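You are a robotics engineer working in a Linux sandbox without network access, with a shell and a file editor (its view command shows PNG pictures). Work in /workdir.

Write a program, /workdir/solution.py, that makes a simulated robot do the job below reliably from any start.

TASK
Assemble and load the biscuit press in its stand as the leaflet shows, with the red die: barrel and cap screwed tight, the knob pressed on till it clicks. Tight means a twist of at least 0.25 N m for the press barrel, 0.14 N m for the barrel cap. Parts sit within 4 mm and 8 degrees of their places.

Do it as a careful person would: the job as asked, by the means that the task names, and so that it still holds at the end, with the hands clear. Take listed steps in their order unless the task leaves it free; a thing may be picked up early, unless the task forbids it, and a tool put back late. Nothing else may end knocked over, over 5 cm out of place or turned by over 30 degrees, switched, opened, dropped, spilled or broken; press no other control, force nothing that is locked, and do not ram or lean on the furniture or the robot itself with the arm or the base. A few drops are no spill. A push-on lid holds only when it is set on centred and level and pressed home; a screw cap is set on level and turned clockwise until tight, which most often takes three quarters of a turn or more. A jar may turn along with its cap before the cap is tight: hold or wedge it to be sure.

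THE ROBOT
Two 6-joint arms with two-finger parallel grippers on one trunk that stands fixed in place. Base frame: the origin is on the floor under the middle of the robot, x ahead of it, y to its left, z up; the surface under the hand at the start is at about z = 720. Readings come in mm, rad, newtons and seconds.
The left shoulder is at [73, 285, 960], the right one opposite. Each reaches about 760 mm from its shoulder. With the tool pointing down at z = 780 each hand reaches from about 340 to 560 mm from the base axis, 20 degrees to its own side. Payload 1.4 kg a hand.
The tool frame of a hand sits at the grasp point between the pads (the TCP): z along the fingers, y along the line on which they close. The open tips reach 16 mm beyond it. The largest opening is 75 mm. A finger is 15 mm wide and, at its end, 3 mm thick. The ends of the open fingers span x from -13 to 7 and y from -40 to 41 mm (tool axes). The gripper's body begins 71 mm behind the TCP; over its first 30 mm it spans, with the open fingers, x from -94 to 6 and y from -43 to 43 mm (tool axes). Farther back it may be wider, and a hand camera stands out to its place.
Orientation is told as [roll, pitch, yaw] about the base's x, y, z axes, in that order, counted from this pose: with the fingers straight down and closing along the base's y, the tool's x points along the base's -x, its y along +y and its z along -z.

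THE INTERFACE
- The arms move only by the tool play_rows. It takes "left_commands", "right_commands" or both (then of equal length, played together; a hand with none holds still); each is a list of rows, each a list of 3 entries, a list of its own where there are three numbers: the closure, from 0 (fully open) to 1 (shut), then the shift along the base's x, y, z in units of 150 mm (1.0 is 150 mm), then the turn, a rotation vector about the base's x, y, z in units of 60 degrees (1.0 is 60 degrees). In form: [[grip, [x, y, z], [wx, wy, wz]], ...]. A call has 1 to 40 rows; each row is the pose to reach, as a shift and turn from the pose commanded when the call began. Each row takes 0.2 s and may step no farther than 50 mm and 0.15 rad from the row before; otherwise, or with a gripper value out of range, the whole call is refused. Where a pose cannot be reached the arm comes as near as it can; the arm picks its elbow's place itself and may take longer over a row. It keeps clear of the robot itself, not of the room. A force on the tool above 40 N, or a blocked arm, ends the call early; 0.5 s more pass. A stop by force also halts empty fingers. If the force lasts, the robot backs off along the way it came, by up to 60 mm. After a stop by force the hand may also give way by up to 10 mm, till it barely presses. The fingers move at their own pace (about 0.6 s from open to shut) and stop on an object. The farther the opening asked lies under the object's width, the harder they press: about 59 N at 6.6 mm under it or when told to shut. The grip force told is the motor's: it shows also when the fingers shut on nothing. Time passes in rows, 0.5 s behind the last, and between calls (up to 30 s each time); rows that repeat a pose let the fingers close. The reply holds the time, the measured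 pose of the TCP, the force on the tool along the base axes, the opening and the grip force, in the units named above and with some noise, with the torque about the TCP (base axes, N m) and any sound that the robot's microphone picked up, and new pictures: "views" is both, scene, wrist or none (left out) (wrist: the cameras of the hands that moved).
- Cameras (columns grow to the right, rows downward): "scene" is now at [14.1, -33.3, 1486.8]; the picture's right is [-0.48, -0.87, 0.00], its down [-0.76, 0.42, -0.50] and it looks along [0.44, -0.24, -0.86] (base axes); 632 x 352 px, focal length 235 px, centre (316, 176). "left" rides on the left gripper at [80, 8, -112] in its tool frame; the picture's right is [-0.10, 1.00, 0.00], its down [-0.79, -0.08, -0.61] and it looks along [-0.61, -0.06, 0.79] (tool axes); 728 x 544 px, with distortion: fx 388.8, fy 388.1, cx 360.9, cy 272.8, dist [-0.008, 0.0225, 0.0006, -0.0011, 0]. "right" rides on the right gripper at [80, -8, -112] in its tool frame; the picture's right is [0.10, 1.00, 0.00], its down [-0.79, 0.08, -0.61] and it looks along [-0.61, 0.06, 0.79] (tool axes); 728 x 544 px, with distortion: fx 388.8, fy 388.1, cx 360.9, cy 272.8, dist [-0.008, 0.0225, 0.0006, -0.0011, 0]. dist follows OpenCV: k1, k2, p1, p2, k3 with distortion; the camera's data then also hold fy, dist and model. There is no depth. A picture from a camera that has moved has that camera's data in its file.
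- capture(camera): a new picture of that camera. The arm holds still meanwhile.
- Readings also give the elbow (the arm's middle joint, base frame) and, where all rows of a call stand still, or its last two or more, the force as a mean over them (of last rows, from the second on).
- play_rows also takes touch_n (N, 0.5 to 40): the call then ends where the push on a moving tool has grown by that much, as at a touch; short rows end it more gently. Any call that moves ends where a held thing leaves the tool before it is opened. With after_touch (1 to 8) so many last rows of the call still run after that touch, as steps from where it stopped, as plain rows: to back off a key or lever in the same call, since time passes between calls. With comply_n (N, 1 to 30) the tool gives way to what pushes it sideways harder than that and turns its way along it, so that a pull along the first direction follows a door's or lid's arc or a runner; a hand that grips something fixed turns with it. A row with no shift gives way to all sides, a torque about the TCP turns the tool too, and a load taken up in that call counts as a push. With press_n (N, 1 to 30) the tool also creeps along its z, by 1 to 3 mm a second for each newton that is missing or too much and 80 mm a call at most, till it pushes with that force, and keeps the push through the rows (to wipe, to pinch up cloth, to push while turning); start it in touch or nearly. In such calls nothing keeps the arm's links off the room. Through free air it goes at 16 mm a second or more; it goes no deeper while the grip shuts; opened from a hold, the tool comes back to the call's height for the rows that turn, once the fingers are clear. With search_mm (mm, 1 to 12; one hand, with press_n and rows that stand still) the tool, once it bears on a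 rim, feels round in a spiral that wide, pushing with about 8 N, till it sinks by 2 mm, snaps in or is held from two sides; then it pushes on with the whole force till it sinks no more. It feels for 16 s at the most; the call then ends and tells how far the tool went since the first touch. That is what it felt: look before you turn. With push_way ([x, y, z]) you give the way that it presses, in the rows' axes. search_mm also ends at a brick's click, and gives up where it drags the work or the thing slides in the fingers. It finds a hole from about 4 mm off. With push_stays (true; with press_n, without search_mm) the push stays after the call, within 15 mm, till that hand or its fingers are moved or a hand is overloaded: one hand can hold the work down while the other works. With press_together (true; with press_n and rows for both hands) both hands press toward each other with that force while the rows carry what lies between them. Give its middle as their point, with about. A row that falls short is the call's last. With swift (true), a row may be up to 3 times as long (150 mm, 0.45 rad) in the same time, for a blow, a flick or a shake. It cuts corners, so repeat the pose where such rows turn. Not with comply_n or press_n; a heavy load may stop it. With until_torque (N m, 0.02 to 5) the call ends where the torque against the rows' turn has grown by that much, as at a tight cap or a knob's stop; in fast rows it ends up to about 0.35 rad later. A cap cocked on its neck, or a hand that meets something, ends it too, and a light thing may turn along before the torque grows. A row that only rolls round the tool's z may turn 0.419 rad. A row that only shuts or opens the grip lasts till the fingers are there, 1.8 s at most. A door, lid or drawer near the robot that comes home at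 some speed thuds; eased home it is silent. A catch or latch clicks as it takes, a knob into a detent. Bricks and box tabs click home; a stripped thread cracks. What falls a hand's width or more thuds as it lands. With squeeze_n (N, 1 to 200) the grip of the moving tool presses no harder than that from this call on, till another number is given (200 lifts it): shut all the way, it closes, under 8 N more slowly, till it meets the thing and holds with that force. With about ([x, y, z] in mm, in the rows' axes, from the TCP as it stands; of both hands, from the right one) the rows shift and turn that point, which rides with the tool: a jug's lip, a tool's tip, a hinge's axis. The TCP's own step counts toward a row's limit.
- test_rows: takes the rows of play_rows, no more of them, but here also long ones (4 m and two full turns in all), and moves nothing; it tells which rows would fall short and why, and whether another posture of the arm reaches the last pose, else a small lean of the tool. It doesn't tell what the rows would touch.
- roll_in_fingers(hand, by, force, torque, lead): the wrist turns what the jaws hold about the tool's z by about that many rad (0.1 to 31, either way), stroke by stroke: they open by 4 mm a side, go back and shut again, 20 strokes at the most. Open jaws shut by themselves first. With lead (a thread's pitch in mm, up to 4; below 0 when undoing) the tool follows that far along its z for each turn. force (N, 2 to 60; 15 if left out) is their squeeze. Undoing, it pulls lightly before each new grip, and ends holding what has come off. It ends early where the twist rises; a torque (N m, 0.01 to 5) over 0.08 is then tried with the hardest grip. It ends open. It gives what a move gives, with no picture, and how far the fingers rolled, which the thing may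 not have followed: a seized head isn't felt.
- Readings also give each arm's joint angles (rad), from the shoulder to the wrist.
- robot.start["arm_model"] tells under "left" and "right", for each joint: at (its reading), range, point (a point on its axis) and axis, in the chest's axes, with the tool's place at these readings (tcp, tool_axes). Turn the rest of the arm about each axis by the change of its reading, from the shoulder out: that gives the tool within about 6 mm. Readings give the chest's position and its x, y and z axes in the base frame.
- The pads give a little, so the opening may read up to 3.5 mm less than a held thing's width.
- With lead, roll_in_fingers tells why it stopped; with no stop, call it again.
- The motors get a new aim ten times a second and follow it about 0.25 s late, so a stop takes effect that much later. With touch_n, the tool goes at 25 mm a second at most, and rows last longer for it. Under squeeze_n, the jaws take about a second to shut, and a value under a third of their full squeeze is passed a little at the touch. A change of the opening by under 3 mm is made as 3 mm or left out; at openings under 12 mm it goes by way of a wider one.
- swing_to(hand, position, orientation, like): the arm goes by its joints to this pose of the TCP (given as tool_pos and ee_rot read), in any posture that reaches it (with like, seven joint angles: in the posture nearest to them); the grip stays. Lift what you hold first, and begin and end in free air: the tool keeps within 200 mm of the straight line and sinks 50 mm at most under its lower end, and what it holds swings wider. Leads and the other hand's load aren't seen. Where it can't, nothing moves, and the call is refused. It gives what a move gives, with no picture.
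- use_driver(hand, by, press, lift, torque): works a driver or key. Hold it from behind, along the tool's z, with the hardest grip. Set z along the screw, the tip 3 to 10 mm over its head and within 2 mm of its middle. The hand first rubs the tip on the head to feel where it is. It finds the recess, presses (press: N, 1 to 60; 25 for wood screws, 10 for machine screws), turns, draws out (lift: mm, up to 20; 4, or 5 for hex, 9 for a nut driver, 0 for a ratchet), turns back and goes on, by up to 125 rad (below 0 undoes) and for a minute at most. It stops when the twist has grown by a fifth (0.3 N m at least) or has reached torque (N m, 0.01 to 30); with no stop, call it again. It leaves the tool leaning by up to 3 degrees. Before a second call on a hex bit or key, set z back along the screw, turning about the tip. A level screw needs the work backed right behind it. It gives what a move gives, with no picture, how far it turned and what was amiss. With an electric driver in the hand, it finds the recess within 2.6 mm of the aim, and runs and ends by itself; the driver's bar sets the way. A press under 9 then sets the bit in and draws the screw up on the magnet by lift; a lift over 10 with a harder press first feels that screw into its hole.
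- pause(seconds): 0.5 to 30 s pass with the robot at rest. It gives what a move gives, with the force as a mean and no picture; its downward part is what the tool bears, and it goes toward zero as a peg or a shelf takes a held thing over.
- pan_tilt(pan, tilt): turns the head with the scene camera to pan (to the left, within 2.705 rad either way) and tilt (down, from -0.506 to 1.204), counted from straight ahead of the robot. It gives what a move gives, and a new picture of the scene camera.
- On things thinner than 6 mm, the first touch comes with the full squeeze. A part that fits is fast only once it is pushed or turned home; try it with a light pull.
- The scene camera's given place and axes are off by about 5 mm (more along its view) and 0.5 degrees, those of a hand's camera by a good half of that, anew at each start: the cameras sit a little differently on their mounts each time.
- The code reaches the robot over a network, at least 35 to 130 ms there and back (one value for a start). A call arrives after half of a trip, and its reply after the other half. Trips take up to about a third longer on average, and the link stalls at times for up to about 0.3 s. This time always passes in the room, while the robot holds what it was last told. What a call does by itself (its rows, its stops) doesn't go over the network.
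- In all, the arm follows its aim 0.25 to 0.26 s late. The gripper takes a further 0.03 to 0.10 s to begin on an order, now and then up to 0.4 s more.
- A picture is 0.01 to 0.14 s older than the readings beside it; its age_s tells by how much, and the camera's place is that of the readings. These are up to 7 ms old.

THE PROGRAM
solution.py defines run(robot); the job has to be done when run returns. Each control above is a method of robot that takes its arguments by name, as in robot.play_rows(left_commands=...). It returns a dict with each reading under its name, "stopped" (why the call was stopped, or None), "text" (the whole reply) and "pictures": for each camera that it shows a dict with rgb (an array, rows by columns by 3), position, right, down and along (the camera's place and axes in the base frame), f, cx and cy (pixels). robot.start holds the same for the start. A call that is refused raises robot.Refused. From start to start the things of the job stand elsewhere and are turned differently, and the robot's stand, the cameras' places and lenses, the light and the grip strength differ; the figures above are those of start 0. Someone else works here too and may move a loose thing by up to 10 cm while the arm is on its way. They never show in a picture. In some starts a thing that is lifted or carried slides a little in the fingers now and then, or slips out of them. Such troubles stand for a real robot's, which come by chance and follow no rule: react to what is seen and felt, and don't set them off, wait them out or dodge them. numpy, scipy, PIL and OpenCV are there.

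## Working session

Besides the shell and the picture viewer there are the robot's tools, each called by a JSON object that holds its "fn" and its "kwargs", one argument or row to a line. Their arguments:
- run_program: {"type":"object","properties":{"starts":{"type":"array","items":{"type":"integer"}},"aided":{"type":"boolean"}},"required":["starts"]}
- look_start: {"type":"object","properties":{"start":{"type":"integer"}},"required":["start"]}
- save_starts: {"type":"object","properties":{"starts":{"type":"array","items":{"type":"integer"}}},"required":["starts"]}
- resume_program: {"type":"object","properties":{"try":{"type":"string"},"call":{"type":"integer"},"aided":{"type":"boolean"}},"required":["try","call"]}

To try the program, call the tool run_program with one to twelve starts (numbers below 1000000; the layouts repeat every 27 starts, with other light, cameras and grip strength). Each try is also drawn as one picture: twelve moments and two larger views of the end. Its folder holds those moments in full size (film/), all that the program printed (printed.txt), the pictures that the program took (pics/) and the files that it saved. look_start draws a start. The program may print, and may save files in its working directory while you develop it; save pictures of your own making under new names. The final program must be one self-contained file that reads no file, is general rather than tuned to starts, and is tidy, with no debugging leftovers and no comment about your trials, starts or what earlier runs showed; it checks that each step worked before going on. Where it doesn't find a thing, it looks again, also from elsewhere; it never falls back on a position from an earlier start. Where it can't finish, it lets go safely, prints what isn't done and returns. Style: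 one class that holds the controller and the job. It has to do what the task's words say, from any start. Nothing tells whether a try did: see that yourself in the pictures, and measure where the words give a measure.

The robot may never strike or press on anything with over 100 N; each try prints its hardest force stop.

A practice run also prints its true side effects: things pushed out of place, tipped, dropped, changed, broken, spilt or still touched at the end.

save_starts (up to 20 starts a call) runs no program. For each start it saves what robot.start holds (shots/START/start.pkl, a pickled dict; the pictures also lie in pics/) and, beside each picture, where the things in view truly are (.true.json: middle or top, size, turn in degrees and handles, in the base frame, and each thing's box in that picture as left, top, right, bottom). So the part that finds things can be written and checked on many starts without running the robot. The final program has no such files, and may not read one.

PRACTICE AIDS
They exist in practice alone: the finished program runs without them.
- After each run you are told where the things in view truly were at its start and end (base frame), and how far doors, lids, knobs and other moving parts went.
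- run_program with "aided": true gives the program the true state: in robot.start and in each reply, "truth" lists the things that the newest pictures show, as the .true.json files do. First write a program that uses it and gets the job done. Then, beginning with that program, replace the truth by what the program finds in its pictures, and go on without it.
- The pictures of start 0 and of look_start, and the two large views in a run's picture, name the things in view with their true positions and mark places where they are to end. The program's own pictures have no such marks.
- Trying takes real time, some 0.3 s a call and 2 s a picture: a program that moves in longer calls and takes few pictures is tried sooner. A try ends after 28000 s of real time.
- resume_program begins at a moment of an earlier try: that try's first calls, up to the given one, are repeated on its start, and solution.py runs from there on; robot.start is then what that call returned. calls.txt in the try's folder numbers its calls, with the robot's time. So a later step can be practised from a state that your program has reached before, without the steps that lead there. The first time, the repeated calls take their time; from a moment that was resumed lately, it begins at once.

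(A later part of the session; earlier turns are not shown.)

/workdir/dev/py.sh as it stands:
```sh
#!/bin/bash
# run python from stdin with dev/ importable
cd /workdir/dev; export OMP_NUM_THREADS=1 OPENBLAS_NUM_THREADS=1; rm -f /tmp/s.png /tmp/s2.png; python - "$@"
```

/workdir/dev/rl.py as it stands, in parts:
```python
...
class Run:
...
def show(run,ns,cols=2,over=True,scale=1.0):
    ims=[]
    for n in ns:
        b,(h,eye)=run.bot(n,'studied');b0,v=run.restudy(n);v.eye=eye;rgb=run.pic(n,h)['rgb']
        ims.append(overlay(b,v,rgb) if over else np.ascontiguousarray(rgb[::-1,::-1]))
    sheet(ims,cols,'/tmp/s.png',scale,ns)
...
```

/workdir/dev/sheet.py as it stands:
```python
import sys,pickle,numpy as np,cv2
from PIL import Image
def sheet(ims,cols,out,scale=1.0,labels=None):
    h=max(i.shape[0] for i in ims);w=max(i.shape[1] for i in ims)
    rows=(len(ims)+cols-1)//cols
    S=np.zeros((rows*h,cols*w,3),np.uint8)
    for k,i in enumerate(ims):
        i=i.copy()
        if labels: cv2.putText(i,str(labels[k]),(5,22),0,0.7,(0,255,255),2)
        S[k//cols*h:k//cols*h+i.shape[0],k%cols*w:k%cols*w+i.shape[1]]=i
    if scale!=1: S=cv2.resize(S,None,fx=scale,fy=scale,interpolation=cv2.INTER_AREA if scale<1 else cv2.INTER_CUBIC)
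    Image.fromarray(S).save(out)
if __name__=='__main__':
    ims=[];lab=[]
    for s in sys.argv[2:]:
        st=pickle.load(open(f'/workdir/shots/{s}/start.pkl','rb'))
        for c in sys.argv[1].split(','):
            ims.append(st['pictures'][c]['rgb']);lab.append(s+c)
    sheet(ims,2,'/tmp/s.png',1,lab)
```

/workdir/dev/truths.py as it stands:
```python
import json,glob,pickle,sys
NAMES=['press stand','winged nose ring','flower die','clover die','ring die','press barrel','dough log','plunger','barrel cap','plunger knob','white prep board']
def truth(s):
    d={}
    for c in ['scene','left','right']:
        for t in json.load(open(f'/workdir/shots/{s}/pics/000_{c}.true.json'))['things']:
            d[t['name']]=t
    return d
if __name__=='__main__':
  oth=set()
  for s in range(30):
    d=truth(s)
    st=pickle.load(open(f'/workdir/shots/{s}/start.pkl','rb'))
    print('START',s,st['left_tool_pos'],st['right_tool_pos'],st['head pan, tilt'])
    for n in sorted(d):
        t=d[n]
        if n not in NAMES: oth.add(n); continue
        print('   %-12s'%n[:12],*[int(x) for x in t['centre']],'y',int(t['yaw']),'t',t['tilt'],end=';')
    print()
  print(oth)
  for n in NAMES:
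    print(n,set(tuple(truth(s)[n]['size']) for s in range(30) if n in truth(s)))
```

```bash
cd /workdir/dev; cat lg.sh; W=230 ./lg.sh 28 25 drag_stand | head -70
```

```text
#!/bin/bash
# lg.sh run start [from-pattern] [to-pattern]
f=$(ls -d /workdir/runs/$(printf %03d $1)_start$2/out.txt | tail -1)
awk -v a="${3:-advance ring}" -v b="${4:-^end }" '$0~a{f=1} f&&$0~b{exit} f' $f | grep -v '^  File\|^    [a-z].*[(=]\|^ *[~^]' | grep -v "${X:-touch_n.*| $\|settle}" | sed -E 's/ (green|yellow|board):[0-9.]+\/[0-9]+//g; s/; the commanded pose is now the measured one//; s/stopped in row/STOP row/' | cut -c1-${W:-260}
#490 t1104 drag_stand [ 562.2 -180.5  729.7]
   #493 look right stand:0.73/12 cap:0.74/2 barrel:0.73/2 ring:0.62/2 plunger:0.81/0
   #498 right 1 {'squeeze_n': 60} F [0.7, 0.3, 0.8] M [0.02, 0.09, 0.01] w 52.7 55.6 | 
      #500 bear 0.0 0.00 F [0.0, -0.2, 0.4] M [0.09, 0.04, -0.01] off [0. 0. 0.] [-0.  0.  0.] z 794.3 dyaw 0.00  st[567 -344 744 y169 t0] kn[391 -144 744 y30 t0] pl[566 -344 863 y115 t1] 
      #501 bear 0.0 0.00 F [0.1, -2.1, 0.3] M [0.03, 0.14, 0.09] off [ 0.1 -4.   0.5] [ 0.1 -0.1 -0. ] z 794.8 dyaw -0.04  st[567 -344 744 y169 t0] kn[391 -144 744 y30 t0] pl[566 -344 863 y115 t1] 
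      #502 bear 0.3 0.00 F [-1.4, -2.2, 0.6] M [0.07, 0.09, 0.28] off [-0.1 -8.4  0.5] [-0.2 -0.2 -0.3] z 794.7 dyaw -0.25  st[567 -344 744 y169 t0] kn[391 -144 744 y30 t0] pl[566 -343 863 y115 t1] 
      #503 bear 1.0 0.00 F [-1.4, -4.6, 1.6] M [0.05, 0.09, 0.28] off [  0.4 -11.5   0.8] [-0.6 -0.5 -0.5] z 795.1 dyaw -0.25  st[567 -344 744 y169 t0] kn[391 -144 744 y30 t0] pl[566 -342 864 y115 t1] 
      #504 bear 1.9 0.00 F [-1.6, -7.1, 2.3] M [0.03, 0.08, 0.3] off [  0.5 -15.    1.1] [-1.3 -1.  -0.9] z 795.4 dyaw -0.34  st[567 -344 744 y169 t0] kn[391 -144 744 y30 t0] pl[566 -340 864 y115 t2] 
      #505 bear 3.1 0.00 F [-2.2, -7.4, 1.2] M [-0.03, 0.05, 0.23] off [  1.6 -17.8   1.8] [-1.7 -1.1 -1.2] z 796.1 dyaw -0.28  st[567 -344 744 y169 t0] kn[391 -144 744 y30 t0] pl[568 -337 865 y115 t3] 
      #506 bear 4.5 0.00 F [-2.3, -9.3, 2.4] M [-0.13, 0.05, 0.2] off [  2.6 -20.5   2.3] [-2.1 -1.5 -1.4] z 796.6 dyaw -0.24  st[567 -344 744 y169 t0] kn[391 -144 744 y30 t0] pl[570 -334 865 y115 t5] 
      #508 bear 6.2 0.00 F [-1.6, -10.3, 1.6] M [-0.24, 0.0, 0.15] off [  4.9 -21.3   3.7] [-2.8 -2.1 -1.6] z 798.0 dyaw -0.19  st[567 -344 744 y169 t0] kn[391 -144 744 y30 t0] pl[575 -328 866 y116 t9] 
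      #510 bear 7.9 0.00 F [-0.3, -12.7, 1.0] M [-0.32, 0.0, 0.31] off [  6.3 -23.3   4.5] [-3.2 -2.7 -1.5] z 798.8 dyaw 0.14  st[567 -344 744 y169 t0] kn[391 -144 744 y30 t0] pl[577 -324 866 y116 t11] 
      #512 bear 9.8 0.00 F [0.4, -10.4, 0.4] M [-0.5, -0.18, -0.25] off [  7.6 -13.3   5.3] [-3.1 -3.  -0.5] z 799.6 dyaw 0.93  st[567 -329 744 y169 t0] kn[390 -132 744 y31 t0] pl[580 -307 867 y117 t13] 
      #514 bear 10.8 0.00 F [0.0, -12.6, -0.2] M [-0.5, -0.06, 0.04] off [  8.  -16.8   5.2] [-3.1 -3.1 -0.6] z 799.4 dyaw -0.07  st[567 -329 744 y169 t0] kn[390 -132 744 y31 t0] pl[580 -306 867 y117 t13] 
      #516 bear 12.2 0.00 F [2.4, -8.5, -1.3] M [-0.46, -0.21, -0.43] off [7.7 0.7 6.4] [-1.4 -2.7  1.2] z 800.6 dyaw 1.90  st[566 -305 744 y170 t0] kn[386 -111 744 y32 t0] pl[581 -284 868 y119 t13] 
      #518 bear 12.1 0.00 F [1.2, -11.4, 0.2] M [-0.44, -0.14, -0.22] off [ 7.8 -3.3  6.1] [-1.4 -2.7  1. ] z 800.4 dyaw -0.23  st[566 -304 744 y170 t0] kn[386 -110 744 y32 t0] pl[581 -284 868 y118 t13] 
      #520 bear 12.4 0.00 F [3.1, -12.9, -1.2] M [-0.45, -0.1, 0.0] off [ 8.8 -6.3  6.5] [-1.8 -3.1  0.8] z 800.7 dyaw -0.19  st[566 -304 744 y170 t0] kn[386 -110 744 y32 t0] pl[582 -281 868 y118 t14] 
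      #522 bear 12.9 0.00 F [3.0, -14.7, -0.3] M [-0.47, -0.07, 0.14] off [ 9.  -9.9  6.3] [-2.1 -3.4  0.8] z 800.6 dyaw 0.00  st[566 -304 744 y170 t0] kn[386 -110 744 y32 t0] pl[583 -279 868 y118 t15] 
      #524 bear 13.7 0.00 F [2.7, -8.8, -0.7] M [-0.49, -0.27, -0.46] off [ 6.2 11.9  7.8] [ 0.  -2.9  3.3] z 802.1 dyaw 2.49  st[563 -274 744 y171 t0] kn[380 -83 744 y32 t0] pl[581 -252 869 y121 t15] 
      #526 bear 12.7 0.00 F [1.5, -9.7, -2.5] M [-0.46, -0.18, -0.37] off [6.  7.8 7.9] [ 0.  -2.9  2.8] z 802.2 dyaw -0.45  st[563 -274 744 y171 t0] kn[380 -83 744 y32 t0] pl[581 -251 869 y121 t15] 
      #528 bear 12.1 0.00 F [2.8, -11.7, 0.6] M [-0.43, -0.04, -0.1] off [6.8 4.2 8.3] [-0.3 -2.9  2.5] z 802.6 dyaw -0.35  st[563 -274 744 y171 t0] kn[380 -83 744 y32 t0] pl[582 -249 869 y120 t16] 
      #530 bear 11.7 0.00 F [3.3, -11.3, -1.2] M [-0.39, -0.07, 0.02] off [7.4 0.6 8.1] [-0.7 -3.1  2.2] z 802.4 dyaw -0.33  st[563 -273 744 y171 t0] kn[380 -83 744 y32 t0] pl[583 -247 869 y120 t17] 
      #532 bear 11.7 0.00 F [2.6, -13.0, -0.5] M [-0.44, -0.08, 0.18] off [ 8.4 -3.1  8.1] [-1.2 -3.2  1.9] z 802.4 dyaw -0.30  st[563 -273 744 y171 t0] kn[380 -83 744 y32 t0] pl[584 -245 869 y120 t18] 
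      #534 bear 11.9 0.00 F [1.8, -12.9, 0.0] M [-0.48, -0.1, 0.28] off [ 8.7 -6.1  8.2] [-1.6 -3.6  1.9] z 802.5 dyaw -0.02  st[563 -273 744 y171 t0] kn[380 -83 744 y32 t0] pl[585 -242 868 y120 t19] 
      #536 bear 12.4 0.00 F [0.0, -13.3, 0.0] M [-0.57, -0.15, 0.08] off [10.2 -7.9  8.5] [-2.4 -4.   1.6] z 802.8 dyaw -0.31  st[563 -272 744 y171 t0] kn[380 -83 744 y32 t0] pl[588 -237 868 y120 t22] 
      #538 bear 13.1 0.00 F [2.2, -9.1, -1.6] M [-0.5, -0.22, -0.33] off [ 6.6 10.9 10.1] [-0.1 -3.4  3.4] z 804.3 dyaw 1.89  st[559 -246 744 y171 t0] kn[373 -59 744 y33 t0] pl[586 -213 870 y122 t22] 
      #540 bear 12.2 0.00 F [0.7, -8.6, -0.6] M [-0.51, -0.22, -0.33] off [ 7.3  6.8 10.2] [-0.3 -3.4  2.8] z 804.5 dyaw -0.56  st[559 -246 744 y171 t0] kn[373 -59 744 y33 t0] pl[587 -212 869 y122 t22] 
      #542 bear 11.6 0.00 F [2.3, -10.0, 0.2] M [-0.43, -0.13, 0.0] off [ 7.8  3.2 10.1] [-0.8 -3.5  2.5] z 804.4 dyaw -0.39  st[559 -246 744 y171 t0] kn[373 -59 744 y33 t0] pl[587 -210 869 y121 t23] 
      #544 bear 11.4 0.00 F [2.4, -10.7, -1.7] M [-0.46, -0.09, 0.03] off [8.8 0.2 9.9] [-1.2 -3.8  2.2] z 804.2 dyaw -0.27  st[559 -246 744 y171 t0] kn[373 -59 744 y33 t0] pl[589 -207 868 y121 t24] 
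      #546 bear 11.4 0.00 F [2.1, -12.1, 0.8] M [-0.5, -0.08, 0.13] off [ 9.8 -2.8 10. ] [-1.7 -3.9  1.9] z 804.3 dyaw -0.29  st[559 -245 744 y171 t0] kn[373 -59 744 y33 t0] pl[591 -204 868 y121 t26] 
      #548 bear 11.6 0.00 F [4.2, -12.6, -0.6] M [-0.53, -0.08, 0.32] off [10.4 -6.1 10.2] [-2.2 -4.2  1.7] z 804.5 dyaw -0.27  st[559 -245 744 y171 t0] kn[373 -59 744 y33 t0] pl[593 -201 867 y121 t28] 
      #550 bear 12.1 0.00 F [2.0, -12.2, 0.1] M [-0.59, -0.08, 0.23] off [12.1 -8.1 10. ] [-2.8 -4.4  1.4] z 804.2 dyaw -0.24  st[559 -245 744 y171 t0] kn[373 -59 744 y33 t0] pl[595 -197 866 y122 t30] 
      #552 bear 12.7 0.00 F [1.7, -0.4, -3.3] M [-0.04, -0.07, -0.04] off [-31.3  70.8   5.9] [ 7.6  2.7 14. ] z 800.2 dyaw 12.75  st[557 -232 744 y171 t0] kn[371 -47 744 y33 t0] pl[556 -104 858 y137 t37] 
      #554 bear 7.1 0.00 F [-0.2, 2.4, -0.5] M [0.02, 0.13, 0.04] off [-32.4  56.   -4.1] [ 6.7  4.6 11. ] z 790.2 dyaw -2.84  st[557 -232 744 y171 t0] kn[371 -47 744 y33 t0] pl[558 -114 846 y134 t39] 
      #555 bear 2.6 0.00 F [-1.6, 4.7, 0.8] M [0.1, 0.22, 0.03] off [-27.9  46.7  -3.4] [6.5 4.4 9. ] z 790.9 dyaw -1.99  st[557 -232 744 y171 t0] kn[371 -47 744 y33 t0] pl[563 -118 848 y132 t39] 
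      #556 bear 0.0 0.00 F [-2.3, 6.3, 1.2] M [0.16, 0.24, -0.01] off [-24.6  38.8  -3.2] [5.9 4.2 7.1] z 791.1 dyaw -1.83  st[557 -232 744 y171 t0] kn[371 -47 744 y33 t0] pl[567 -119 848 y131 t40] 
      #557 bear 0.0 0.00 F [-2.5, 5.1, 0.6] M [0.17, 0.17, -0.01] off [-22.7  33.4  -3.3] [5.4 4.1 6.2] z 791.0 dyaw -0.95  st[557 -233 744 y171 t0] kn[371 -47 744 y33 t0] pl[568 -119 847 y130 t40] 
      #558 bear 0.0 0.00 F [0.4, 0.9, 0.7] M [-0.05, 0.05, 0.01] off [-1.3  3.1  0.3] [0.4 0.3 0.7] z 791.3 dyaw 0.73  st[557 -233 744 y171 t0] kn[371 -47 744 y33 t0] pl[569 -119 847 y130 t40] 
   #562 look right !stand:0.09/3 !board:0.09/0 !green:0.01/0 !yellow:0.02/0 !cap:0.05/8 !barrel:0.14/7 !ring:0.18/7 !plunger:0.09/2
#562 t1193 advance knob
#562 t1193 locate stand
   #565 look right !board:0.04/0 !yellow:0.01/0 !knob:0.00/0
   #567 look right !board:0.05/0 !green:0.00/0 !yellow:0.01/0
#567 t1203 find stand 2 views 0.55 -> True 2.6s
#567 t1203 locate green die
   #569 look right !board:0.03/0
   #571 look right !board:0.03/0
#571 t1216 find green die 2 views 0.55 -> True 0.4s
#571 t1216 locate yellow die
   #573 look right !board:0.07/0
   #575 look right !board:0.09/0
#575 t1225 find yellow die 2 views 0.55 -> True 0.4s
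#575 t1225 shift_plunger
   #577 look right stand:0.89/0 !board:0.07/0 !cap:0.04/0 !barrel:0.02/0 !ring:0.14/0 !plunger:0.03/0
   #582 right 1 {'squeeze_n': 40} F [0.2, 0.4, 0.1] M [0.0, 0.05, -0.03] w 0.0 0.0 | 
#586 t1246 check_seat right plunger 70.98
   #587 look right stand:0.85/1 !board:0.30/0 !cap:0.10/0 !barrel:0.04/0 !plunger:0.01/0
   #589 look right stand:0.79/1 !board:0.11/0 !knob:0.00/0 !cap:0.08/0 !barrel:0.11/0 !ring:0.14/0 !plunger:0.04/0
   #591 look right stand:0.93/1 !board:0.02/0 !cap:0.12/0 !barrel:0.08/0 !ring:0.26/1 !plunger:0.06/0
#591 t1255 advance knob
#591 t1255 locate plunger
#591 t1255 check_seat right plunger 70
   #592 look right stand:0.93/1 !board:0.02/0 !cap:0.09/0 !barrel:0.06/0 !ring:0.25/1 !plunger:0.13/0
   #594 look right stand:0.77/2 !board:0.07/0 !knob:0.00/0 !cap:0.06/0 !barrel:0.12/0 !ring:0.10/0 !plunger:0.03/0
   #596 look right stand:0.91/1 !board:0.04/0 !cap:0.11/0 !barrel:0.06/0 !ring:0.25/1 !plunger:0.06/0
   #598 look right stand:0.79/2 !board:0.04/0 !knob:0.00/0 !cap:0.08/0 !barrel:0.07/0 !ring:0.14/0
   #600 look right stand:0.81/1 !board:0.04/0 !cap:0.12/0 !barrel:0.01/0 !ring:0.24/0
#600 t1274 find plunger 2 views 0.55 -> False 4.1s
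   #603 look left stand:0.84/3 !board:0.06/0 !cap:0.13/0 !barrel:0.04/0 !ring:0.16/0
   #605 look left stand:0.86/2 !board:0.04/0
```

```bash
cd /workdir/dev; W=200 ./lg.sh 28 4 "advance dough" "advance cap" | head -90
```

```text
#274 t609 advance dough
#274 t609 plan dough -> R{hand=right cost=1.71 spots=()} 0.3s
#274 t609 pick dough R{hand=right cost=1.71 spots=()}
   #278 look right dough:0.83/2 cap:0.84/12
   #280 look right dough:0.85/1 cap:0.85/8
   #282 look right dough:0.83/2 cap:0.82/5
   #284 right 1 {'squeeze_n': 3} F [-5.5, -3.2, -0.7] M [0.01, -0.05, -0.05] w 33.8 8.0 | 
   #286 right 4 {} F [1.9, 1.0, 0.4] M [0.0, 0.0, -0.01] w 21.8 0.0 | STOP row 4 (right hand): the held thing left the tool
   #286 STOP STOP row 4 (right hand): the held thing left the tool | follow < lift < take < pick < fetch < advance < advance < persist < run < body < run < _run_code < _run_module_as_main
#286 t632 recover STOP row 4 (right hand): the held thing left the tool
#289 t637 advance dough
#289 t637 locate dough
   #292 look right stand:0.70/2 !cap:0.17/0 barrel:0.72/4 ring:0.75/1
   #294 look right stand:0.89/1 !cap:0.14/0 barrel:0.68/4 ring:0.55/0
#294 t647 find dough 2 views 0.55 -> True 2.2s
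#294 t647 locate cap
   #296 look right stand:0.78/4 dough:0.63/4 barrel:0.70/1 ring:0.85/1
   #298 look right stand:0.82/2 knob:0.75/1 dough:0.70/5
#298 t658 find cap 2 views 0.55 -> True 0.4s
#298 t658 plan dough -> R{hand=right cost=12.58 spots=([ 378.2 -141.6  730. ]<0,[369.  158.3 730. ]<0,[493.5  12.1 730. ]<0,[309.  156.5 730. ]<0)} 14.2s
#298 t658 pick dough R{hand=right cost=12.58 spots=([ 378.2 -141.6  730. ]<0,[369.  158.3 730. ]<0,[493.5  12.1 730. ]<0,[309.  156.5 730. ]<0)}
   #300 look right stand:0.75/2 !board:0.34/0 !knob:0.34/1 dough:0.77/17 cap:0.59/1
   #302 look right knob:0.71/15 dough:0.77/9 cap:0.58/2
   #304 look right knob:0.91/2 dough:0.78/4 cap:0.64/0 plunger:0.44/0
   #306 right 1 {'squeeze_n': 3} F [0.4, 0.2, 0.7] M [0.02, -0.04, -0.02] w 36.6 1.7 | 
   #309 look right knob:0.79/1 dough:0.77/0 cap:0.70/1
#309 t695 set_down right dough ([ 378.2 -141.6  730. ]<0,[369.  158.3 730. ]<0,[493.5  12.1 730. ]<0,[309.  156.5 730. ]<0)
   #311 look right stand:0.78/9 dough:0.74/0 barrel:0.90/12 ring:0.69/2 plunger:0.54/13
   #319 look right stand:0.65/9 dough:0.40/14 barrel:0.59/0 ring:0.74/0 plunger:0.41/1
#319 t712 advance dough
#319 t712 plan dough -> R{hand=right cost=7.02 spots=([ 317.1 -114.3  730. ]<0)} 4.4s
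#319 t712 pick dough R{hand=right cost=7.02 spots=([ 317.1 -114.3  730. ]<0)}
   #322 look right stand:0.74/3 knob:0.86/1 dough:0.72/11 cap:0.74/2 barrel:0.67/1 ring:0.71/5 !plunger:0.30/0
   #324 look right stand:0.88/4 knob:0.72/1 dough:0.70/3 cap:0.82/0 !ring:0.30/0 !plunger:0.25/2
   #326 look right stand:0.96/3 knob:0.58/1 dough:0.65/3 cap:0.83/0 !plunger:0.28/0
   #328 right 1 {'squeeze_n': 3} F [-1.4, -1.1, 0.2] M [0.05, -0.1, -0.03] w 35.0 8.7 | 
   #331 look right stand:0.98/2 knob:0.74/1 dough:0.49/4 cap:0.72/1 !plunger:0.24/0
#331 t741 set_down right dough ([ 317.1 -114.3  730. ]<0)
   #333 look right stand:0.73/1 dough:0.63/8 cap:0.81/3 ring:0.70/2 plunger:0.43/1
   #340 look right stand:0.59/3 dough:0.81/2 cap:0.77/6 barrel:0.76/12 ring:0.72/2
#340 t761 advance dough
#340 t761 plan dough -> R{hand=left cost=1.89 spots=()} 0.4s
#340 t761 pick dough R{hand=left cost=1.89 spots=()}
   #343 look left stand:0.96/3 knob:0.79/2 dough:0.46/5 plunger:0.43/0
   #345 look left stand:0.96/0 knob:0.71/2 !dough:0.31/2 plunger:0.41/1
#345 t778 advance dough
#345 t778 locate dough
   #348 look left stand:0.89/2 cap:0.50/3 barrel:0.70/5 ring:0.74/4 plunger:0.48/4
   #350 look left stand:0.72/1 cap:0.78/2 barrel:0.59/3 ring:0.75/0 plunger:0.35/1
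#350 t790 find dough 2 views 0.55 -> False 2.2s
   #352 look left stand:0.63/1 cap:0.79/1 barrel:0.79/1 ring:0.60/1 plunger:0.42/0
   #354 look left stand:0.60/1 knob:0.83/0 barrel:0.68/0 ring:0.64/0 plunger:0.40/0
   #356 look left stand:0.86/2 ring:0.79/1
   #359 look right stand:0.92/1 cap:0.77/2 barrel:0.74/1 ring:0.77/1
   #361 look right stand:0.81/1 knob:0.81/2 cap:0.67/0 barrel:0.73/1 ring:0.72/0 plunger:0.39/2
   #363 look right stand:0.70/1 knob:0.77/1 cap:0.84/0 ring:0.77/0 !plunger:0.34/0
#363 t813 find dough 8 views 0.40 -> True 5.9s
#363 t813 plan dough -> R{hand=right cost=1.66 spots=()} 0.4s
#363 t813 pick dough R{hand=right cost=1.66 spots=()}
   #365 look right stand:0.92/2 dough:0.49/1 cap:0.78/1 barrel:0.76/0 ring:0.75/0
   #367 look right stand:0.92/2 dough:0.62/3 cap:0.77/1 barrel:0.90/1 ring:0.73/1
   #369 look right stand:0.90/2 dough:0.58/1 cap:0.72/1 barrel:0.89/0 ring:0.70/1
   #371 right 1 {'squeeze_n': 3} F [0.2, -0.2, 2.1] M [-0.07, -0.01, 0.01] w 34.2 5.5 | 
   #374 look right stand:0.90/2 dough:0.72/2 cap:0.82/0 ring:0.69/0
#374 t836 advance dough
#374 t836 insert right dough
   #376 look right stand:0.48/1 dough:0.74/1 barrel:0.62/2 ring:0.75/0
   #379 look right stand:0.52/0 dough:0.73/0 barrel:0.59/1 ring:0.75/1
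#382 t853 enter right dough 2.36 100 -> True 5.5s
#386 t860 check_seat right dough 0 2.36
   #387 look right stand:0.54/0 dough:1.00/9 cap:0.48/0 barrel:0.68/1 ring:0.75/0
#387 t861 advance dough
   in_place dough True xy [-1.  -1.3] h -3.4 lean 0.6 st[385 0 744 y-90 t0] do[384 -2 794 y-28 t180]
#387 t861 advance plunger
#387 t861 plan plunger -> R{hand=right cost=1.96 spots=()} 0.3s
#387 t861 pick plunger R{hand=right cost=1.96 spots=()}
   #389 look right stand:0.94/4 knob:0.85/1 barrel:0.62/3 ring:0.64/1 plunger:0.37/1
   #391 look right stand:0.90/1 knob:0.93/2 barrel:0.68/2 ring:0.51/1 plunger:0.35/0
   #393 look right stand:0.84/1 knob:0.90/3 barrel:0.78/1 ring:0.50/1 !plunger:0.27/1
   #395 right 1 {'squeeze_n': 40} F [0.2, 0.1, -0.8] M [0.02, -0.03, 0.01] w 8.9 37.9 | 
   #398 look right stand:0.87/2 knob:0.95/1 barrel:0.70/2 ring:0.47/1 plunger:0.73/8
#398 t878 advance plunger
#398 t878 insert right plunger
   #401 look right stand:0.54/6 !dough:0.10/1 barrel:0.47/0 ring:0.61/3 plunger:0.82/1
   #404 look right stand:0.55/5 barrel:0.47/0 ring:0.62/2 plunger:0.70/0
      #410 bear 3.0 0.00 F [-0.2, -1.0, 2.2] M [-0.01, -0.02, 0.01] off [-0.3  0.3  0.2] [-0.1  0.1 -0. ] z 915.2 dyaw -0.03  st[385 0 744 y-90 t0] pl[385 0 886 y139 t0] 
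#410 t909 enter right plunger 1.05 100 -> True 14.4s
      #412 bear 1.5 0.00 F [-1.5, 0.0, 2.4] M [-0.02, -0.01, 0.0] off [ 0.1 -0.1  5.1] [ 0.1 -0.3  0.2] z 895.2 dyaw 0.12  st[385 0 744 y-90 t0] pl[385 0 866 y140 t1] 
      #413 bear 3.0 0.00 F [-0.5, -0.9, 2.2] M [-0.05, 0.01, 0.01] off [-0.1  0.1  2.9] [-0.  -0.1  0.1] z 892.9 dyaw -0.06  st[385 0 744 y-90 t0] pl[385 0 864 y140 t0] 
      #414 bear 4.5 0.00 F [0.8, 2.6, 3.7] M [-0.13, -0.03, -0.02] off [-0.1  0.2  0.4] [-0.1  0.1  0.2] z 890.5 dyaw 0.11  st[385 0 744 y-90 t0] pl[385 0 861 y140 t0] 
```

```bash
cd /workdir/dev; cat src/6_motion.py
```

```text
    # ------------------------------------------------------------ moving

    def clearance(self, hand, joints, width, beside, ignore=()):
        """For each posture: the least gap between the hand, its load and its forearm, and anything else.

        beside gives the posture and the opening of the other hand.
        """
        _, frames, tools = self.true_arm(hand, joints)
        _, far_frames, far_tool = self.true_arm(other_hand(hand), beside[0])
        balls, load = hand_balls(width), self.held(hand)
        if load and load not in ignore:
            skin = carry(self.frames[load], MODELS[load].skin)
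            balls = np.vstack([balls, np.c_[skin, np.zeros(len(skin))]])
        points = np.concatenate([carry(tools, balls[:, :3]), forearm(frames)], 1)
        radii = np.r_[balls[:, 3], np.full(points.shape[1] - len(balls), 40)]
        gaps = eased((points[..., 2] - radii).min(1) - TABLE_TOP, FLOOR_BONUS)
        apart = norm(points[:, radii > 10, None] - forearm(far_frames), axis=-1).min(2) - radii[radii > 10]
        gaps = np.minimum(gaps, apart.min(1) - 60)
        solids = [(MODELS[name], self.world(name), FLOOR_BONUS if name == "board" else self.slack)
                  for name in self.things() if name not in ignore and self.parents[name] not in SIDE]
        solids.append((hand_model(round(beside[1])), far_tool, 0))
        if "board" in self.frames:
            solids.append((SURROUNDINGS, self.world("board"), FLOOR_BONUS + self.slack))
        for shape, frame, bonus in solids:
            near = norm(tools[:, :3, 3] - frame[:3, 3], axis=1) < shape.size + 330
            local = carry(inv(frame), points[near])
            gaps[near] = np.minimum(gaps[near], eased((distance(shape, local) - radii).min(1), bonus))
        near = points[..., 0].min(1) < 250
        read = carry(forward(hand, joints[near]), balls[:, :3])
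        own = np.minimum(distance(TRUNK, read), distance(ARM_FOOT, read - shoulder(hand)))
        gaps[near] = np.minimum(gaps[near], (own - balls[:, 3]).min(1))
        return gaps

    def strain(self, hand, tools, width, wanted, ignore=(), beside=None):
        """Cost of tool poses: it grows near joint limits and obstacles, and is infinite beyond them.

        Poses near those that have been tried cost more. A loaded hand has less choice and may go closer.
        """
        beside = beside or (backward(other_hand(hand), parking(other_hand(hand))), 75)
        flat = tools.reshape(-1, 4, 4)
        cost = np.full(len(flat), np.inf)
        near = np.flatnonzero(joint_room(backward(hand, flat)) > -0.15)
        if len(near):
            joints, strict = self.aim(hand, flat[near]), 0.3 if self.held(hand) else 1.0
            room, gaps = joint_room(joints), self.clearance(hand, joints, width, beside, ignore)
            soft = ramp(room, 0.25, 0.03) + 2 * ramp(gaps, wanted, wanted / 4) + 14 * stretch(joints)
            soft += 3 * (room < 0.03) + 3 * (gaps < wanted / 4)
            soft += sum(1.5 * ramp(pose_gap(flat[near], tool), 45, 10) for tool in self.tried)
            cost[near] = np.where((room > strict * 0.03) & (gaps > strict * wanted / 4), soft, np.inf)
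        return cost.reshape(tools.shape[:-2])

    def rows(self, hand, tools):
        """Commanded poses in the form that the robot takes."""
        start, closure = self.command[hand], float(np.clip(1 - self.opening[hand] / 75, 0, 1))
        shifts, turns = (tools - start)[:, :3, 3] / 150, twist(tools @ inv(start))[:, 3:] / (60 * DEG)
        return {hand + "_commands": [[closure, shift, turn] for shift, turn in zip(shifts.tolist(), turns.tolist())]}

    def send(self, hand, tools, **options):
        """Play commanded poses. Falling short, or a stop that is no twist, raises InterruptedError."""
        tools = in_steps(self.command[hand], tools)
        for first in range(0, len(tools), 40):
            chunk = tools[first:first + 40]
            reply = self.note(self.robot.play_rows(**self.rows(hand, chunk), **options))
            self.command[hand] = chunk[-1]
            trouble = reply["stopped"] or next((key for key in reply if "out of reach" in key), None)
            if trouble:
                self.command[hand] = self.reading(hand)
                self.adrift.add(hand)
                if "until_torque" not in options or "torque" not in trouble:
                    self.tried.append(self.world(hand))
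                    self.setbacks += 1
                    raise InterruptedError(trouble)
                break
        return reply

    def follow(self, hand, route, pace=1.0):
        """Move through postures, easing in and out."""
        dense = between(route, 30)
        steps = twist(inv(forward(hand, dense[:-1])) @ forward(hand, dense[1:]))
        lengths = np.maximum(norm(steps[:, :3], axis=1) / 42, norm(steps[:, 3:], axis=1) / 0.135) / pace
        clock = np.r_[0, np.cumsum(lengths)]
        phase = np.linspace(0, 1, int(1.5 * clock[-1]) + 3)[1:]
        times = clock[-1] * phase**2 * (3 - 2 * phase)
        self.send(hand, forward(hand, np.stack([np.interp(times, clock, column) for column in dense.T], -1)))

    def raised(self, hand, joints, lift):
        """A posture that holds the tool higher, leaning it outward as far as the reach requires."""
        tool = forward(hand, joints)
        sideways = np.cross(spin(Z, joints[0])[:3, 0], Z)
        tools = pose(tool[:3, 3] + lift * Z) @ spin(sideways, np.arange(0, 41, 5) * DEG) @ pose(-tool[:3, 3]) @ tool
        options = backward(hand, tools)
        fine = joint_room(options) > min(0.02, joint_room(joints) - 0.001)
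        return options[fine.argmax()] if fine.any() else joints

    def lift(self, hand, height):
        """Raise the tool straight up."""
        if height > 0:
            start = backward(hand, self.command[hand])
            self.follow(hand, np.array([start, self.raised(hand, start, height)]), 0.4)

    def travel(self, hand, goal):
        """Go to a tool pose by the lowest route that stays clear of everything."""
        self.frames[hand, "jitter"] = pose()
        start, end = backward(hand, self.command[hand]), self.aim(hand, goal)
        rise = forward(hand, end)[2, 3] - self.command[hand][2, 3]
        width = max(self.reply[hand + "_gripper_width"], self.opening[hand])
        beside = self.joints[other_hand(hand)], self.reply[other_hand(hand) + "_gripper_width"]
        routes = []
        for lift, even in product((0, 15, 35, 60, 100, 150, 210), (0, 1)):
            route = np.array([start, self.raised(hand, start, lift + even * max(rise, 0)),
                              self.raised(hand, end, lift + even * max(-rise, 0)), end])
            path = between(route, 6, 30, 6)
            gaps, spots = self.clearance(hand, path, width, beside), forward(hand, path)[:, :3, 3]
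            allowed = [gaps[i] - 2 + 0.15 * norm(spots - spots[i], axis=1) for i in (0, -1)]
            routes.append(((np.minimum(np.minimum(*allowed), 25) - gaps).max(), route))
            if routes[-1][0] <= 0:
                break
        self.follow(hand, min(routes, key=lambda pair: pair[0])[1], 0.7 if self.held(hand) else 1.0)
        if hand in self.adrift:
            self.pin(hand)

    def pin(self, hand):
        """In free air, give the hand's pose outright, so that the commanded pose is known exactly."""
        tool = self.command[hand]
        angles = Rotation.from_matrix((tool @ FINGERS_DOWN)[:3, :3]).as_euler("xyz")
        try:
            self.note(self.robot.swing_to(hand=hand, position=tool[:3, 3].tolist(), orientation=angles.tolist(),
                                          like=self.reply[hand + "_joint angles"]))
            self.adrift.discard(hand)
        except self.robot.Refused:
            pass

    def steer(self, hand, tools, **options):
        """Move the real tool from the first of these poses through the rest, leading each joint by its friction."""
        joints = self.aim(hand, tools)
        lead = JOINT_FRICTION * np.clip(np.diff(joints, axis=0) / (0.12 * DEG), -1, 1)
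        return self.send(hand, forward(hand, joints[1:] + lead + self.droop[hand]), **options)

    def glide(self, hand, goal, step=8.0, **options):
        """Move the tool straight to a pose."""
        start = self.world(hand)
        move = twist(inv(start) @ goal)
        count = int(max(norm(move[:3]) / step, norm(move[3:]) / 0.08)) + 1
        self.steer(hand, start @ nudge(np.outer(np.arange(count + 1) / count, move)), **options)

    def settle(self, hand, goal, point, tolerance, tries=4):
        """Bring a point of the tool to rest where the goal pose has it, shaking off the joints' friction."""
        joints = self.aim(hand, goal)
        for _ in range(tries):
            self.send(hand, forward(hand, joints + self.droop[hand] + np.outer(SHAKE_FADE, SHAKE)))
            self.play[hand] *= 0.5
            self.droop[hand] = np.clip(self.droop[hand] + 0.6 * (joints - self.joints[hand]), -1.3 * DEG, 1.3 * DEG)
            miss = (carry(self.world(hand), point[None]) - carry(goal, point[None]))[0]
            if norm(miss * (1, 1, 0.4)) < tolerance:
                return

    def bear(self, hand, goal=None, force=0.0, torque=0.0, way=-Z):
        """Push (N) and twist clockwise (N m) at the pads, at a pose or wherever they are.

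        The soft joints do so when their aim lies beyond them. False if the robot would not take that aim.
        """
        joints = self.joints[hand] if goal is None else self.aim(hand, goal)
        torques = jacobian(hand, joints, carry(forward(hand, joints), PAD[None])[0]) @ np.r_[force * way, -torque * Z]
        give = JOINT_GIVE if goal is None else JOINT_GIVE + JOINT_FLEX
        route = [backward(hand, self.command[hand]), joints + self.droop[hand] + torques * give]
        tools = forward(hand, between(route, 4)[[1, 2, 3, 4, 4, 4]])
        feasible = force < 5 or "short" not in self.robot.test_rows(**self.rows(hand, tools))["text"]
        if feasible:
            self.send(hand, tools)
        return feasible

    def grip(self, hand, opening, **options):
        self.opening[hand] = opening
        self.send(hand, self.command[hand][None], **options)

    def park(self, hand):
        if norm((self.world(hand) - parking(hand))[:3, 3]) > 40:
            self.travel(hand, parking(hand))
```

```bash
cd /workdir/dev; ./py.sh <<'E'
from rl import *
import glob
for d in sorted(glob.glob('../runs/02[2-8]_start*')):
    try: r=Run(d)
    except Exception as e: continue
    for i,(n,a,rep) in enumerate(r.calls):
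        if a.get('squeeze_n')==3:
            h=next(k[:-9] for k in a if k.endswith('_commands'))
            s=[]
            for j in range(i,min(i+5,len(r.calls))):
                x=r.calls[j][2]
                if h+'_gripper_width' in x: s.append('%.1f/%.1f%s'%(x[h+'_gripper_width'],x[h+'_finger_force'],'!' if x.get('stopped') else ''))
            T={x['name']:x for x in r.calls[i][2].get('truth',[])}.get('dough log',{})
            print(d[8:],i,h[0],'open',r.calls[i-1][2].get(h+'_gripper_width'),' '.join(s),T.get('size'),T.get('tilt'))
r=Run(28,4)
print([x for x in r.calls[284][2]['truth'] if 'dough' in x['name']])
print([x for x in r.calls[400][2]['truth'] if 'dough' in x['name']])
E
```

```text
024_start0 214 r open 61.0 36.6/1.9 33.1/5.0 33.1/4.6 33.1/4.6 33.1/4.6 [40.0, 40.0, 70.0] 0
024_start15 185 l open 61.0 34.6/7.4 33.8/3.2 33.8/3.5 33.8/3.3 33.8/3.5 [40.0, 40.0, 70.0] 0
024_start22 224 l open 61.0 36.6/1.7 33.3/4.5 33.3/4.6 33.3/4.5 33.3/4.0 [40.0, 40.0, 70.0] 0
024_start6 231 r open 60.8 36.1/10.0 33.8/3.9 33.8/3.6 33.8/3.7 33.8/3.9 [40.0, 40.0, 70.0] 0
025_start10 230 r open 61.0 33.7/6.4 33.3/4.3 33.3/3.9 33.3/4.7 33.3/3.9 [40.0, 40.0, 70.0] 90
025_start10 253 r open 61.0 34.8/13.2 33.3/3.6 33.3/3.9 33.3/4.3 33.3/3.5 [40.0, 40.0, 70.0] 180
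025_start15 186 l open 60.6 35.6/5.2 35.2/2.5 35.2/2.0 35.2/2.5 35.2/2.7 [40.0, 40.0, 70.0] 0
025_start17 227 l open 61.0 38.0/9.2 5.8/0.0! 0.0/12.9 25.0/0.1 25.0/0.1 [40.0, 40.0, 70.0] 90
025_start17 247 l open 61.0 36.7/7.5 3.4/0.0! 0.0/37.3 25.0/0.2 25.0/0.2 [40.0, 40.0, 70.0] 90
025_start17 267 l open 61.0 37.1/2.2 0.0/5.2! 0.0/11.0 25.0/0.0 25.0/0.1 [40.0, 40.0, 70.0] 90
025_start17 287 l open 61.0 37.4/2.1 34.0/3.6 34.0/4.0 34.0/4.0 34.0/3.8 [40.0, 40.0, 70.0] 90
025_start17 307 r open 61.0 36.7/2.5 32.6/4.7 32.6/4.9 32.6/5.2 32.6/5.2 [40.0, 40.0, 70.0] 90
025_start17 329 l open 61.0 36.4/11.3 33.8/3.5 33.8/3.6 33.8/3.3 33.8/3.8 [40.0, 40.0, 70.0] 0
025_start19 196 l open 60.5 34.2/7.0 33.5/3.6 33.5/4.0 0.0/1.8! 0.0/17.2 [40.0, 40.0, 70.0] 0
025_start19 217 l open 60.8 36.7/1.9 32.4/6.6 32.4/6.1 32.4/7.0 32.4/6.3 [40.0, 40.0, 70.0] 90
025_start19 238 l open 61.6 35.6/12.2 34.2/3.2 34.2/3.5 34.2/3.4 34.2/3.4 [40.0, 40.0, 70.0] 180
025_start5 335 r open 60.9 36.6/1.2 17.7/0.0! 0.0/0.1 24.9/0.0 24.9/0.0 [40.0, 40.0, 70.0] 0
025_start6 237 r open 60.4 36.5/2.2 32.3/5.8 32.3/5.9 32.3/6.4 32.3/5.5 [40.0, 40.0, 70.0] 0
028_start1 260 l open 60.7 36.4/2.3 32.2/4.9 32.4/5.2 32.4/5.2 32.4/5.8 [40.0, 40.0, 70.0] 0
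028_start18 380 r open 60.6 35.4/3.5 35.1/3.1 35.1/1.9 35.1/2.2 35.1/2.7 [40.0, 40.0, 70.0] 0
028_start2 281 l open 60.9 34.1/4.4 33.9/4.0 33.9/3.6 33.9/3.9 33.9/3.9 [40.0, 40.0, 70.0] 0
028_start21 385 l open 61.0 34.9/7.9 34.0/3.3 34.0/3.7 34.0/3.7 34.0/3.9 [40.0, 40.0, 70.0] 0
028_start25 277 r open 61.0 36.7/2.2 33.4/4.4 33.4/4.1 33.4/5.0 33.4/4.3 [40.0, 40.0, 70.0] 0
028_start4 284 r open 61.0 33.8/8.0 33.2/4.3 21.8/0.0! 0.0/45.0 25.0/0.1 [40.0, 40.0, 70.0] 0
028_start4 306 r open 61.0 36.6/1.7 33.4/4.1 33.4/4.8 33.4/4.6 33.4/4.7 [40.0, 40.0, 70.0] 90
028_start4 328 r open 61.3 35.0/8.7 34.0/2.7 34.0/2.4 34.0/3.0 29.5/3.2 [40.0, 40.0, 70.0] 90
028_start4 371 r open 61.0 34.2/5.5 33.7/2.9 33.7/2.9 33.7/2.6 33.7/2.7 [40.0, 40.0, 70.0] 180
028_start7 281 r open 60.9 36.4/2.0 33.3/4.3 33.3/4.3 33.3/4.5 33.3/4.3 [40.0, 40.0, 70.0] 0
028_start9 511 r open 60.7 36.3/1.4 33.1/4.3 33.1/4.9 33.1/4.3 33.1/4.4 [40.0, 40.0, 70.0] 0
[{'name': 'dough log', 'centre': [503.0, -81.0, 765.0], 'size': [40.0, 40.0, 70.0], 'yaw': -6.0, 'tilt': 0, 'foot_top_z': [730.0, 800.0]}]
[{'name': 'dough log', 'centre': [384.0, -2.0, 794.0], 'size': [40.0, 40.0, 70.0], 'yaw': -28.0, 'tilt': 180, 'foot_top_z': [759.0, 829.0]}]
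```

```bash
cd /workdir/dev; ./py.sh <<'E'
from rl import *
r=Run(28,4)
for i in range(326,346):
    n,a,x=r.calls[i]
    T={t['name']:t for t in x.get('truth',[])}.get('dough log',{})
    print(i,n,{k:(len(v) if k.endswith('commands') else v) for k,v in a.items()},x.get('right_gripper_width'),x.get('right_finger_force'),x.get('right_tool_pos'),x.get('right_ee_rot'),x.get('right_wrist_force'),T.get('centre'),T.get('tilt'))
show(r,[326,331,333,340,343,345],2)
E
```

```text
326 play_rows {'right_commands': 1, 'views': 'wrist'} 61.3 0.0 [364.0, -161.0, 747.6] [-0.007, -0.714, -0.848] [-0.4, 0.1, 0.2] [367.0, -155.0, 749.0] 90
327 play_rows {'right_commands': 9} 61.3 0.0 [366.0, -159.0, 748.3] [0.002, -0.719, -0.852] [0.3, -0.1, -0.4] [367.0, -155.0, 749.0] 90
328 play_rows {'right_commands': 1, 'squeeze_n': 3} 35.0 8.7 [365.3, -160.2, 748.8] [-0.005, -0.719, -0.848] [-1.4, -1.1, 0.2] [367.0, -155.0, 749.0] 90
329 pause {'seconds': 0.5} 34.0 2.7 [365.1, -159.7, 748.5] [-0.005, -0.719, -0.848] [-0.3, 0.5, 0.7] [367.0, -155.0, 749.0] 90
330 play_rows {'right_commands': 4} 34.0 2.4 [363.1, -161.9, 773.5] [-0.021, -0.718, -0.84] [-1.9, -2.1, -0.9] [364.0, -157.0, 774.0] 90
331 play_rows {'right_commands': 1, 'views': 'wrist'} 34.0 3.0 [363.3, -161.3, 774.0] [-0.017, -0.717, -0.841] [0.2, 0.0, -1.9] [365.0, -157.0, 774.0] 90
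332 play_rows {'right_commands': 34} 29.5 3.2 [320.7, -134.0, 791.2] [-0.15, 0.745, -1.743] [-1.5, 1.3, 0.4] [314.0, -123.0, 780.0] 175
333 play_rows {'right_commands': 1, 'views': 'wrist'} 30.0 6.3 [320.7, -133.8, 791.1] [-0.148, 0.745, -1.743] [-0.8, 0.1, -0.1] [314.0, -123.0, 780.0] 175
334 play_rows {'right_commands': 9} 30.0 6.3 [320.7, -130.9, 776.8] [-0.145, 0.78, -1.757] [0.5, -0.3, -0.6] [314.0, -120.0, 766.0] 177
335 play_rows {'right_commands': 9} 30.0 6.3 [322.4, -130.3, 777.5] [-0.138, 0.787, -1.753] [-0.1, 0.4, 0.3] [316.0, -120.0, 767.0] 177
336 play_rows {'right_commands': 3} 30.0 6.3 [322.9, -128.4, 775.9] [-0.133, 0.815, -1.747] [-0.4, -0.3, 1.0] [317.0, -118.0, 765.0] 179
337 play_rows {'right_commands': 1} 30.0 6.2 [323.1, -128.3, 776.0] [-0.138, 0.817, -1.753] [0.7, 0.8, 0.0] [317.0, -117.0, 765.0] 179
338 play_rows {'right_commands': 1} 61.0 0.1 [323.6, -128.6, 776.2] [-0.138, 0.817, -1.753] [-0.6, -0.7, -0.3] [317.0, -118.0, 765.0] 180
339 play_rows {'right_commands': 7} 61.0 0.1 [323.1, -128.7, 835.8] [-0.14, 0.817, -1.754] [-0.1, -0.5, -1.2] [317.0, -118.0, 765.0] 180
340 play_rows {'right_commands': 1, 'views': 'wrist'} 61.0 0.1 [323.1, -128.6, 835.5] [-0.14, 0.817, -1.754] [-0.8, 0.3, -0.3] [317.0, -118.0, 765.0] 180
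341 play_rows {'right_commands': 18} 61.0 0.1 [268.3, -367.9, 1002.8] [0.049, 0.047, -0.417] [1.7, -0.5, 0.5] [317.0, -118.0, 765.0] 180
342 play_rows {'left_commands': 37} 61.0 0.2 [268.1, -367.7, 1002.9] [0.049, 0.049, -0.417] [1.3, 0.1, 0.6] [317.0, -118.0, 765.0] 180
343 play_rows {'left_commands': 1, 'views': 'wrist'} 61.0 0.1 [268.1, -367.7, 1002.9] [0.049, 0.049, -0.417] [-0.2, -0.2, 0.5] [317.0, -118.0, 765.0] 180
344 play_rows {'left_commands': 4, 'touch_n': 15} 61.0 0.0 [268.0, -367.8, 1002.9] [0.049, 0.049, -0.417] [0.9, 0.1, 0.2] [317.0, -118.0, 765.0] 180
345 play_rows {'left_commands': 1, 'views': 'wrist'} 61.0 0.0 [268.0, -367.8, 1002.9] [0.049, 0.049, -0.417] [0.4, -1.0, 0.7] [317.0, -118.0, 765.0] 180
```

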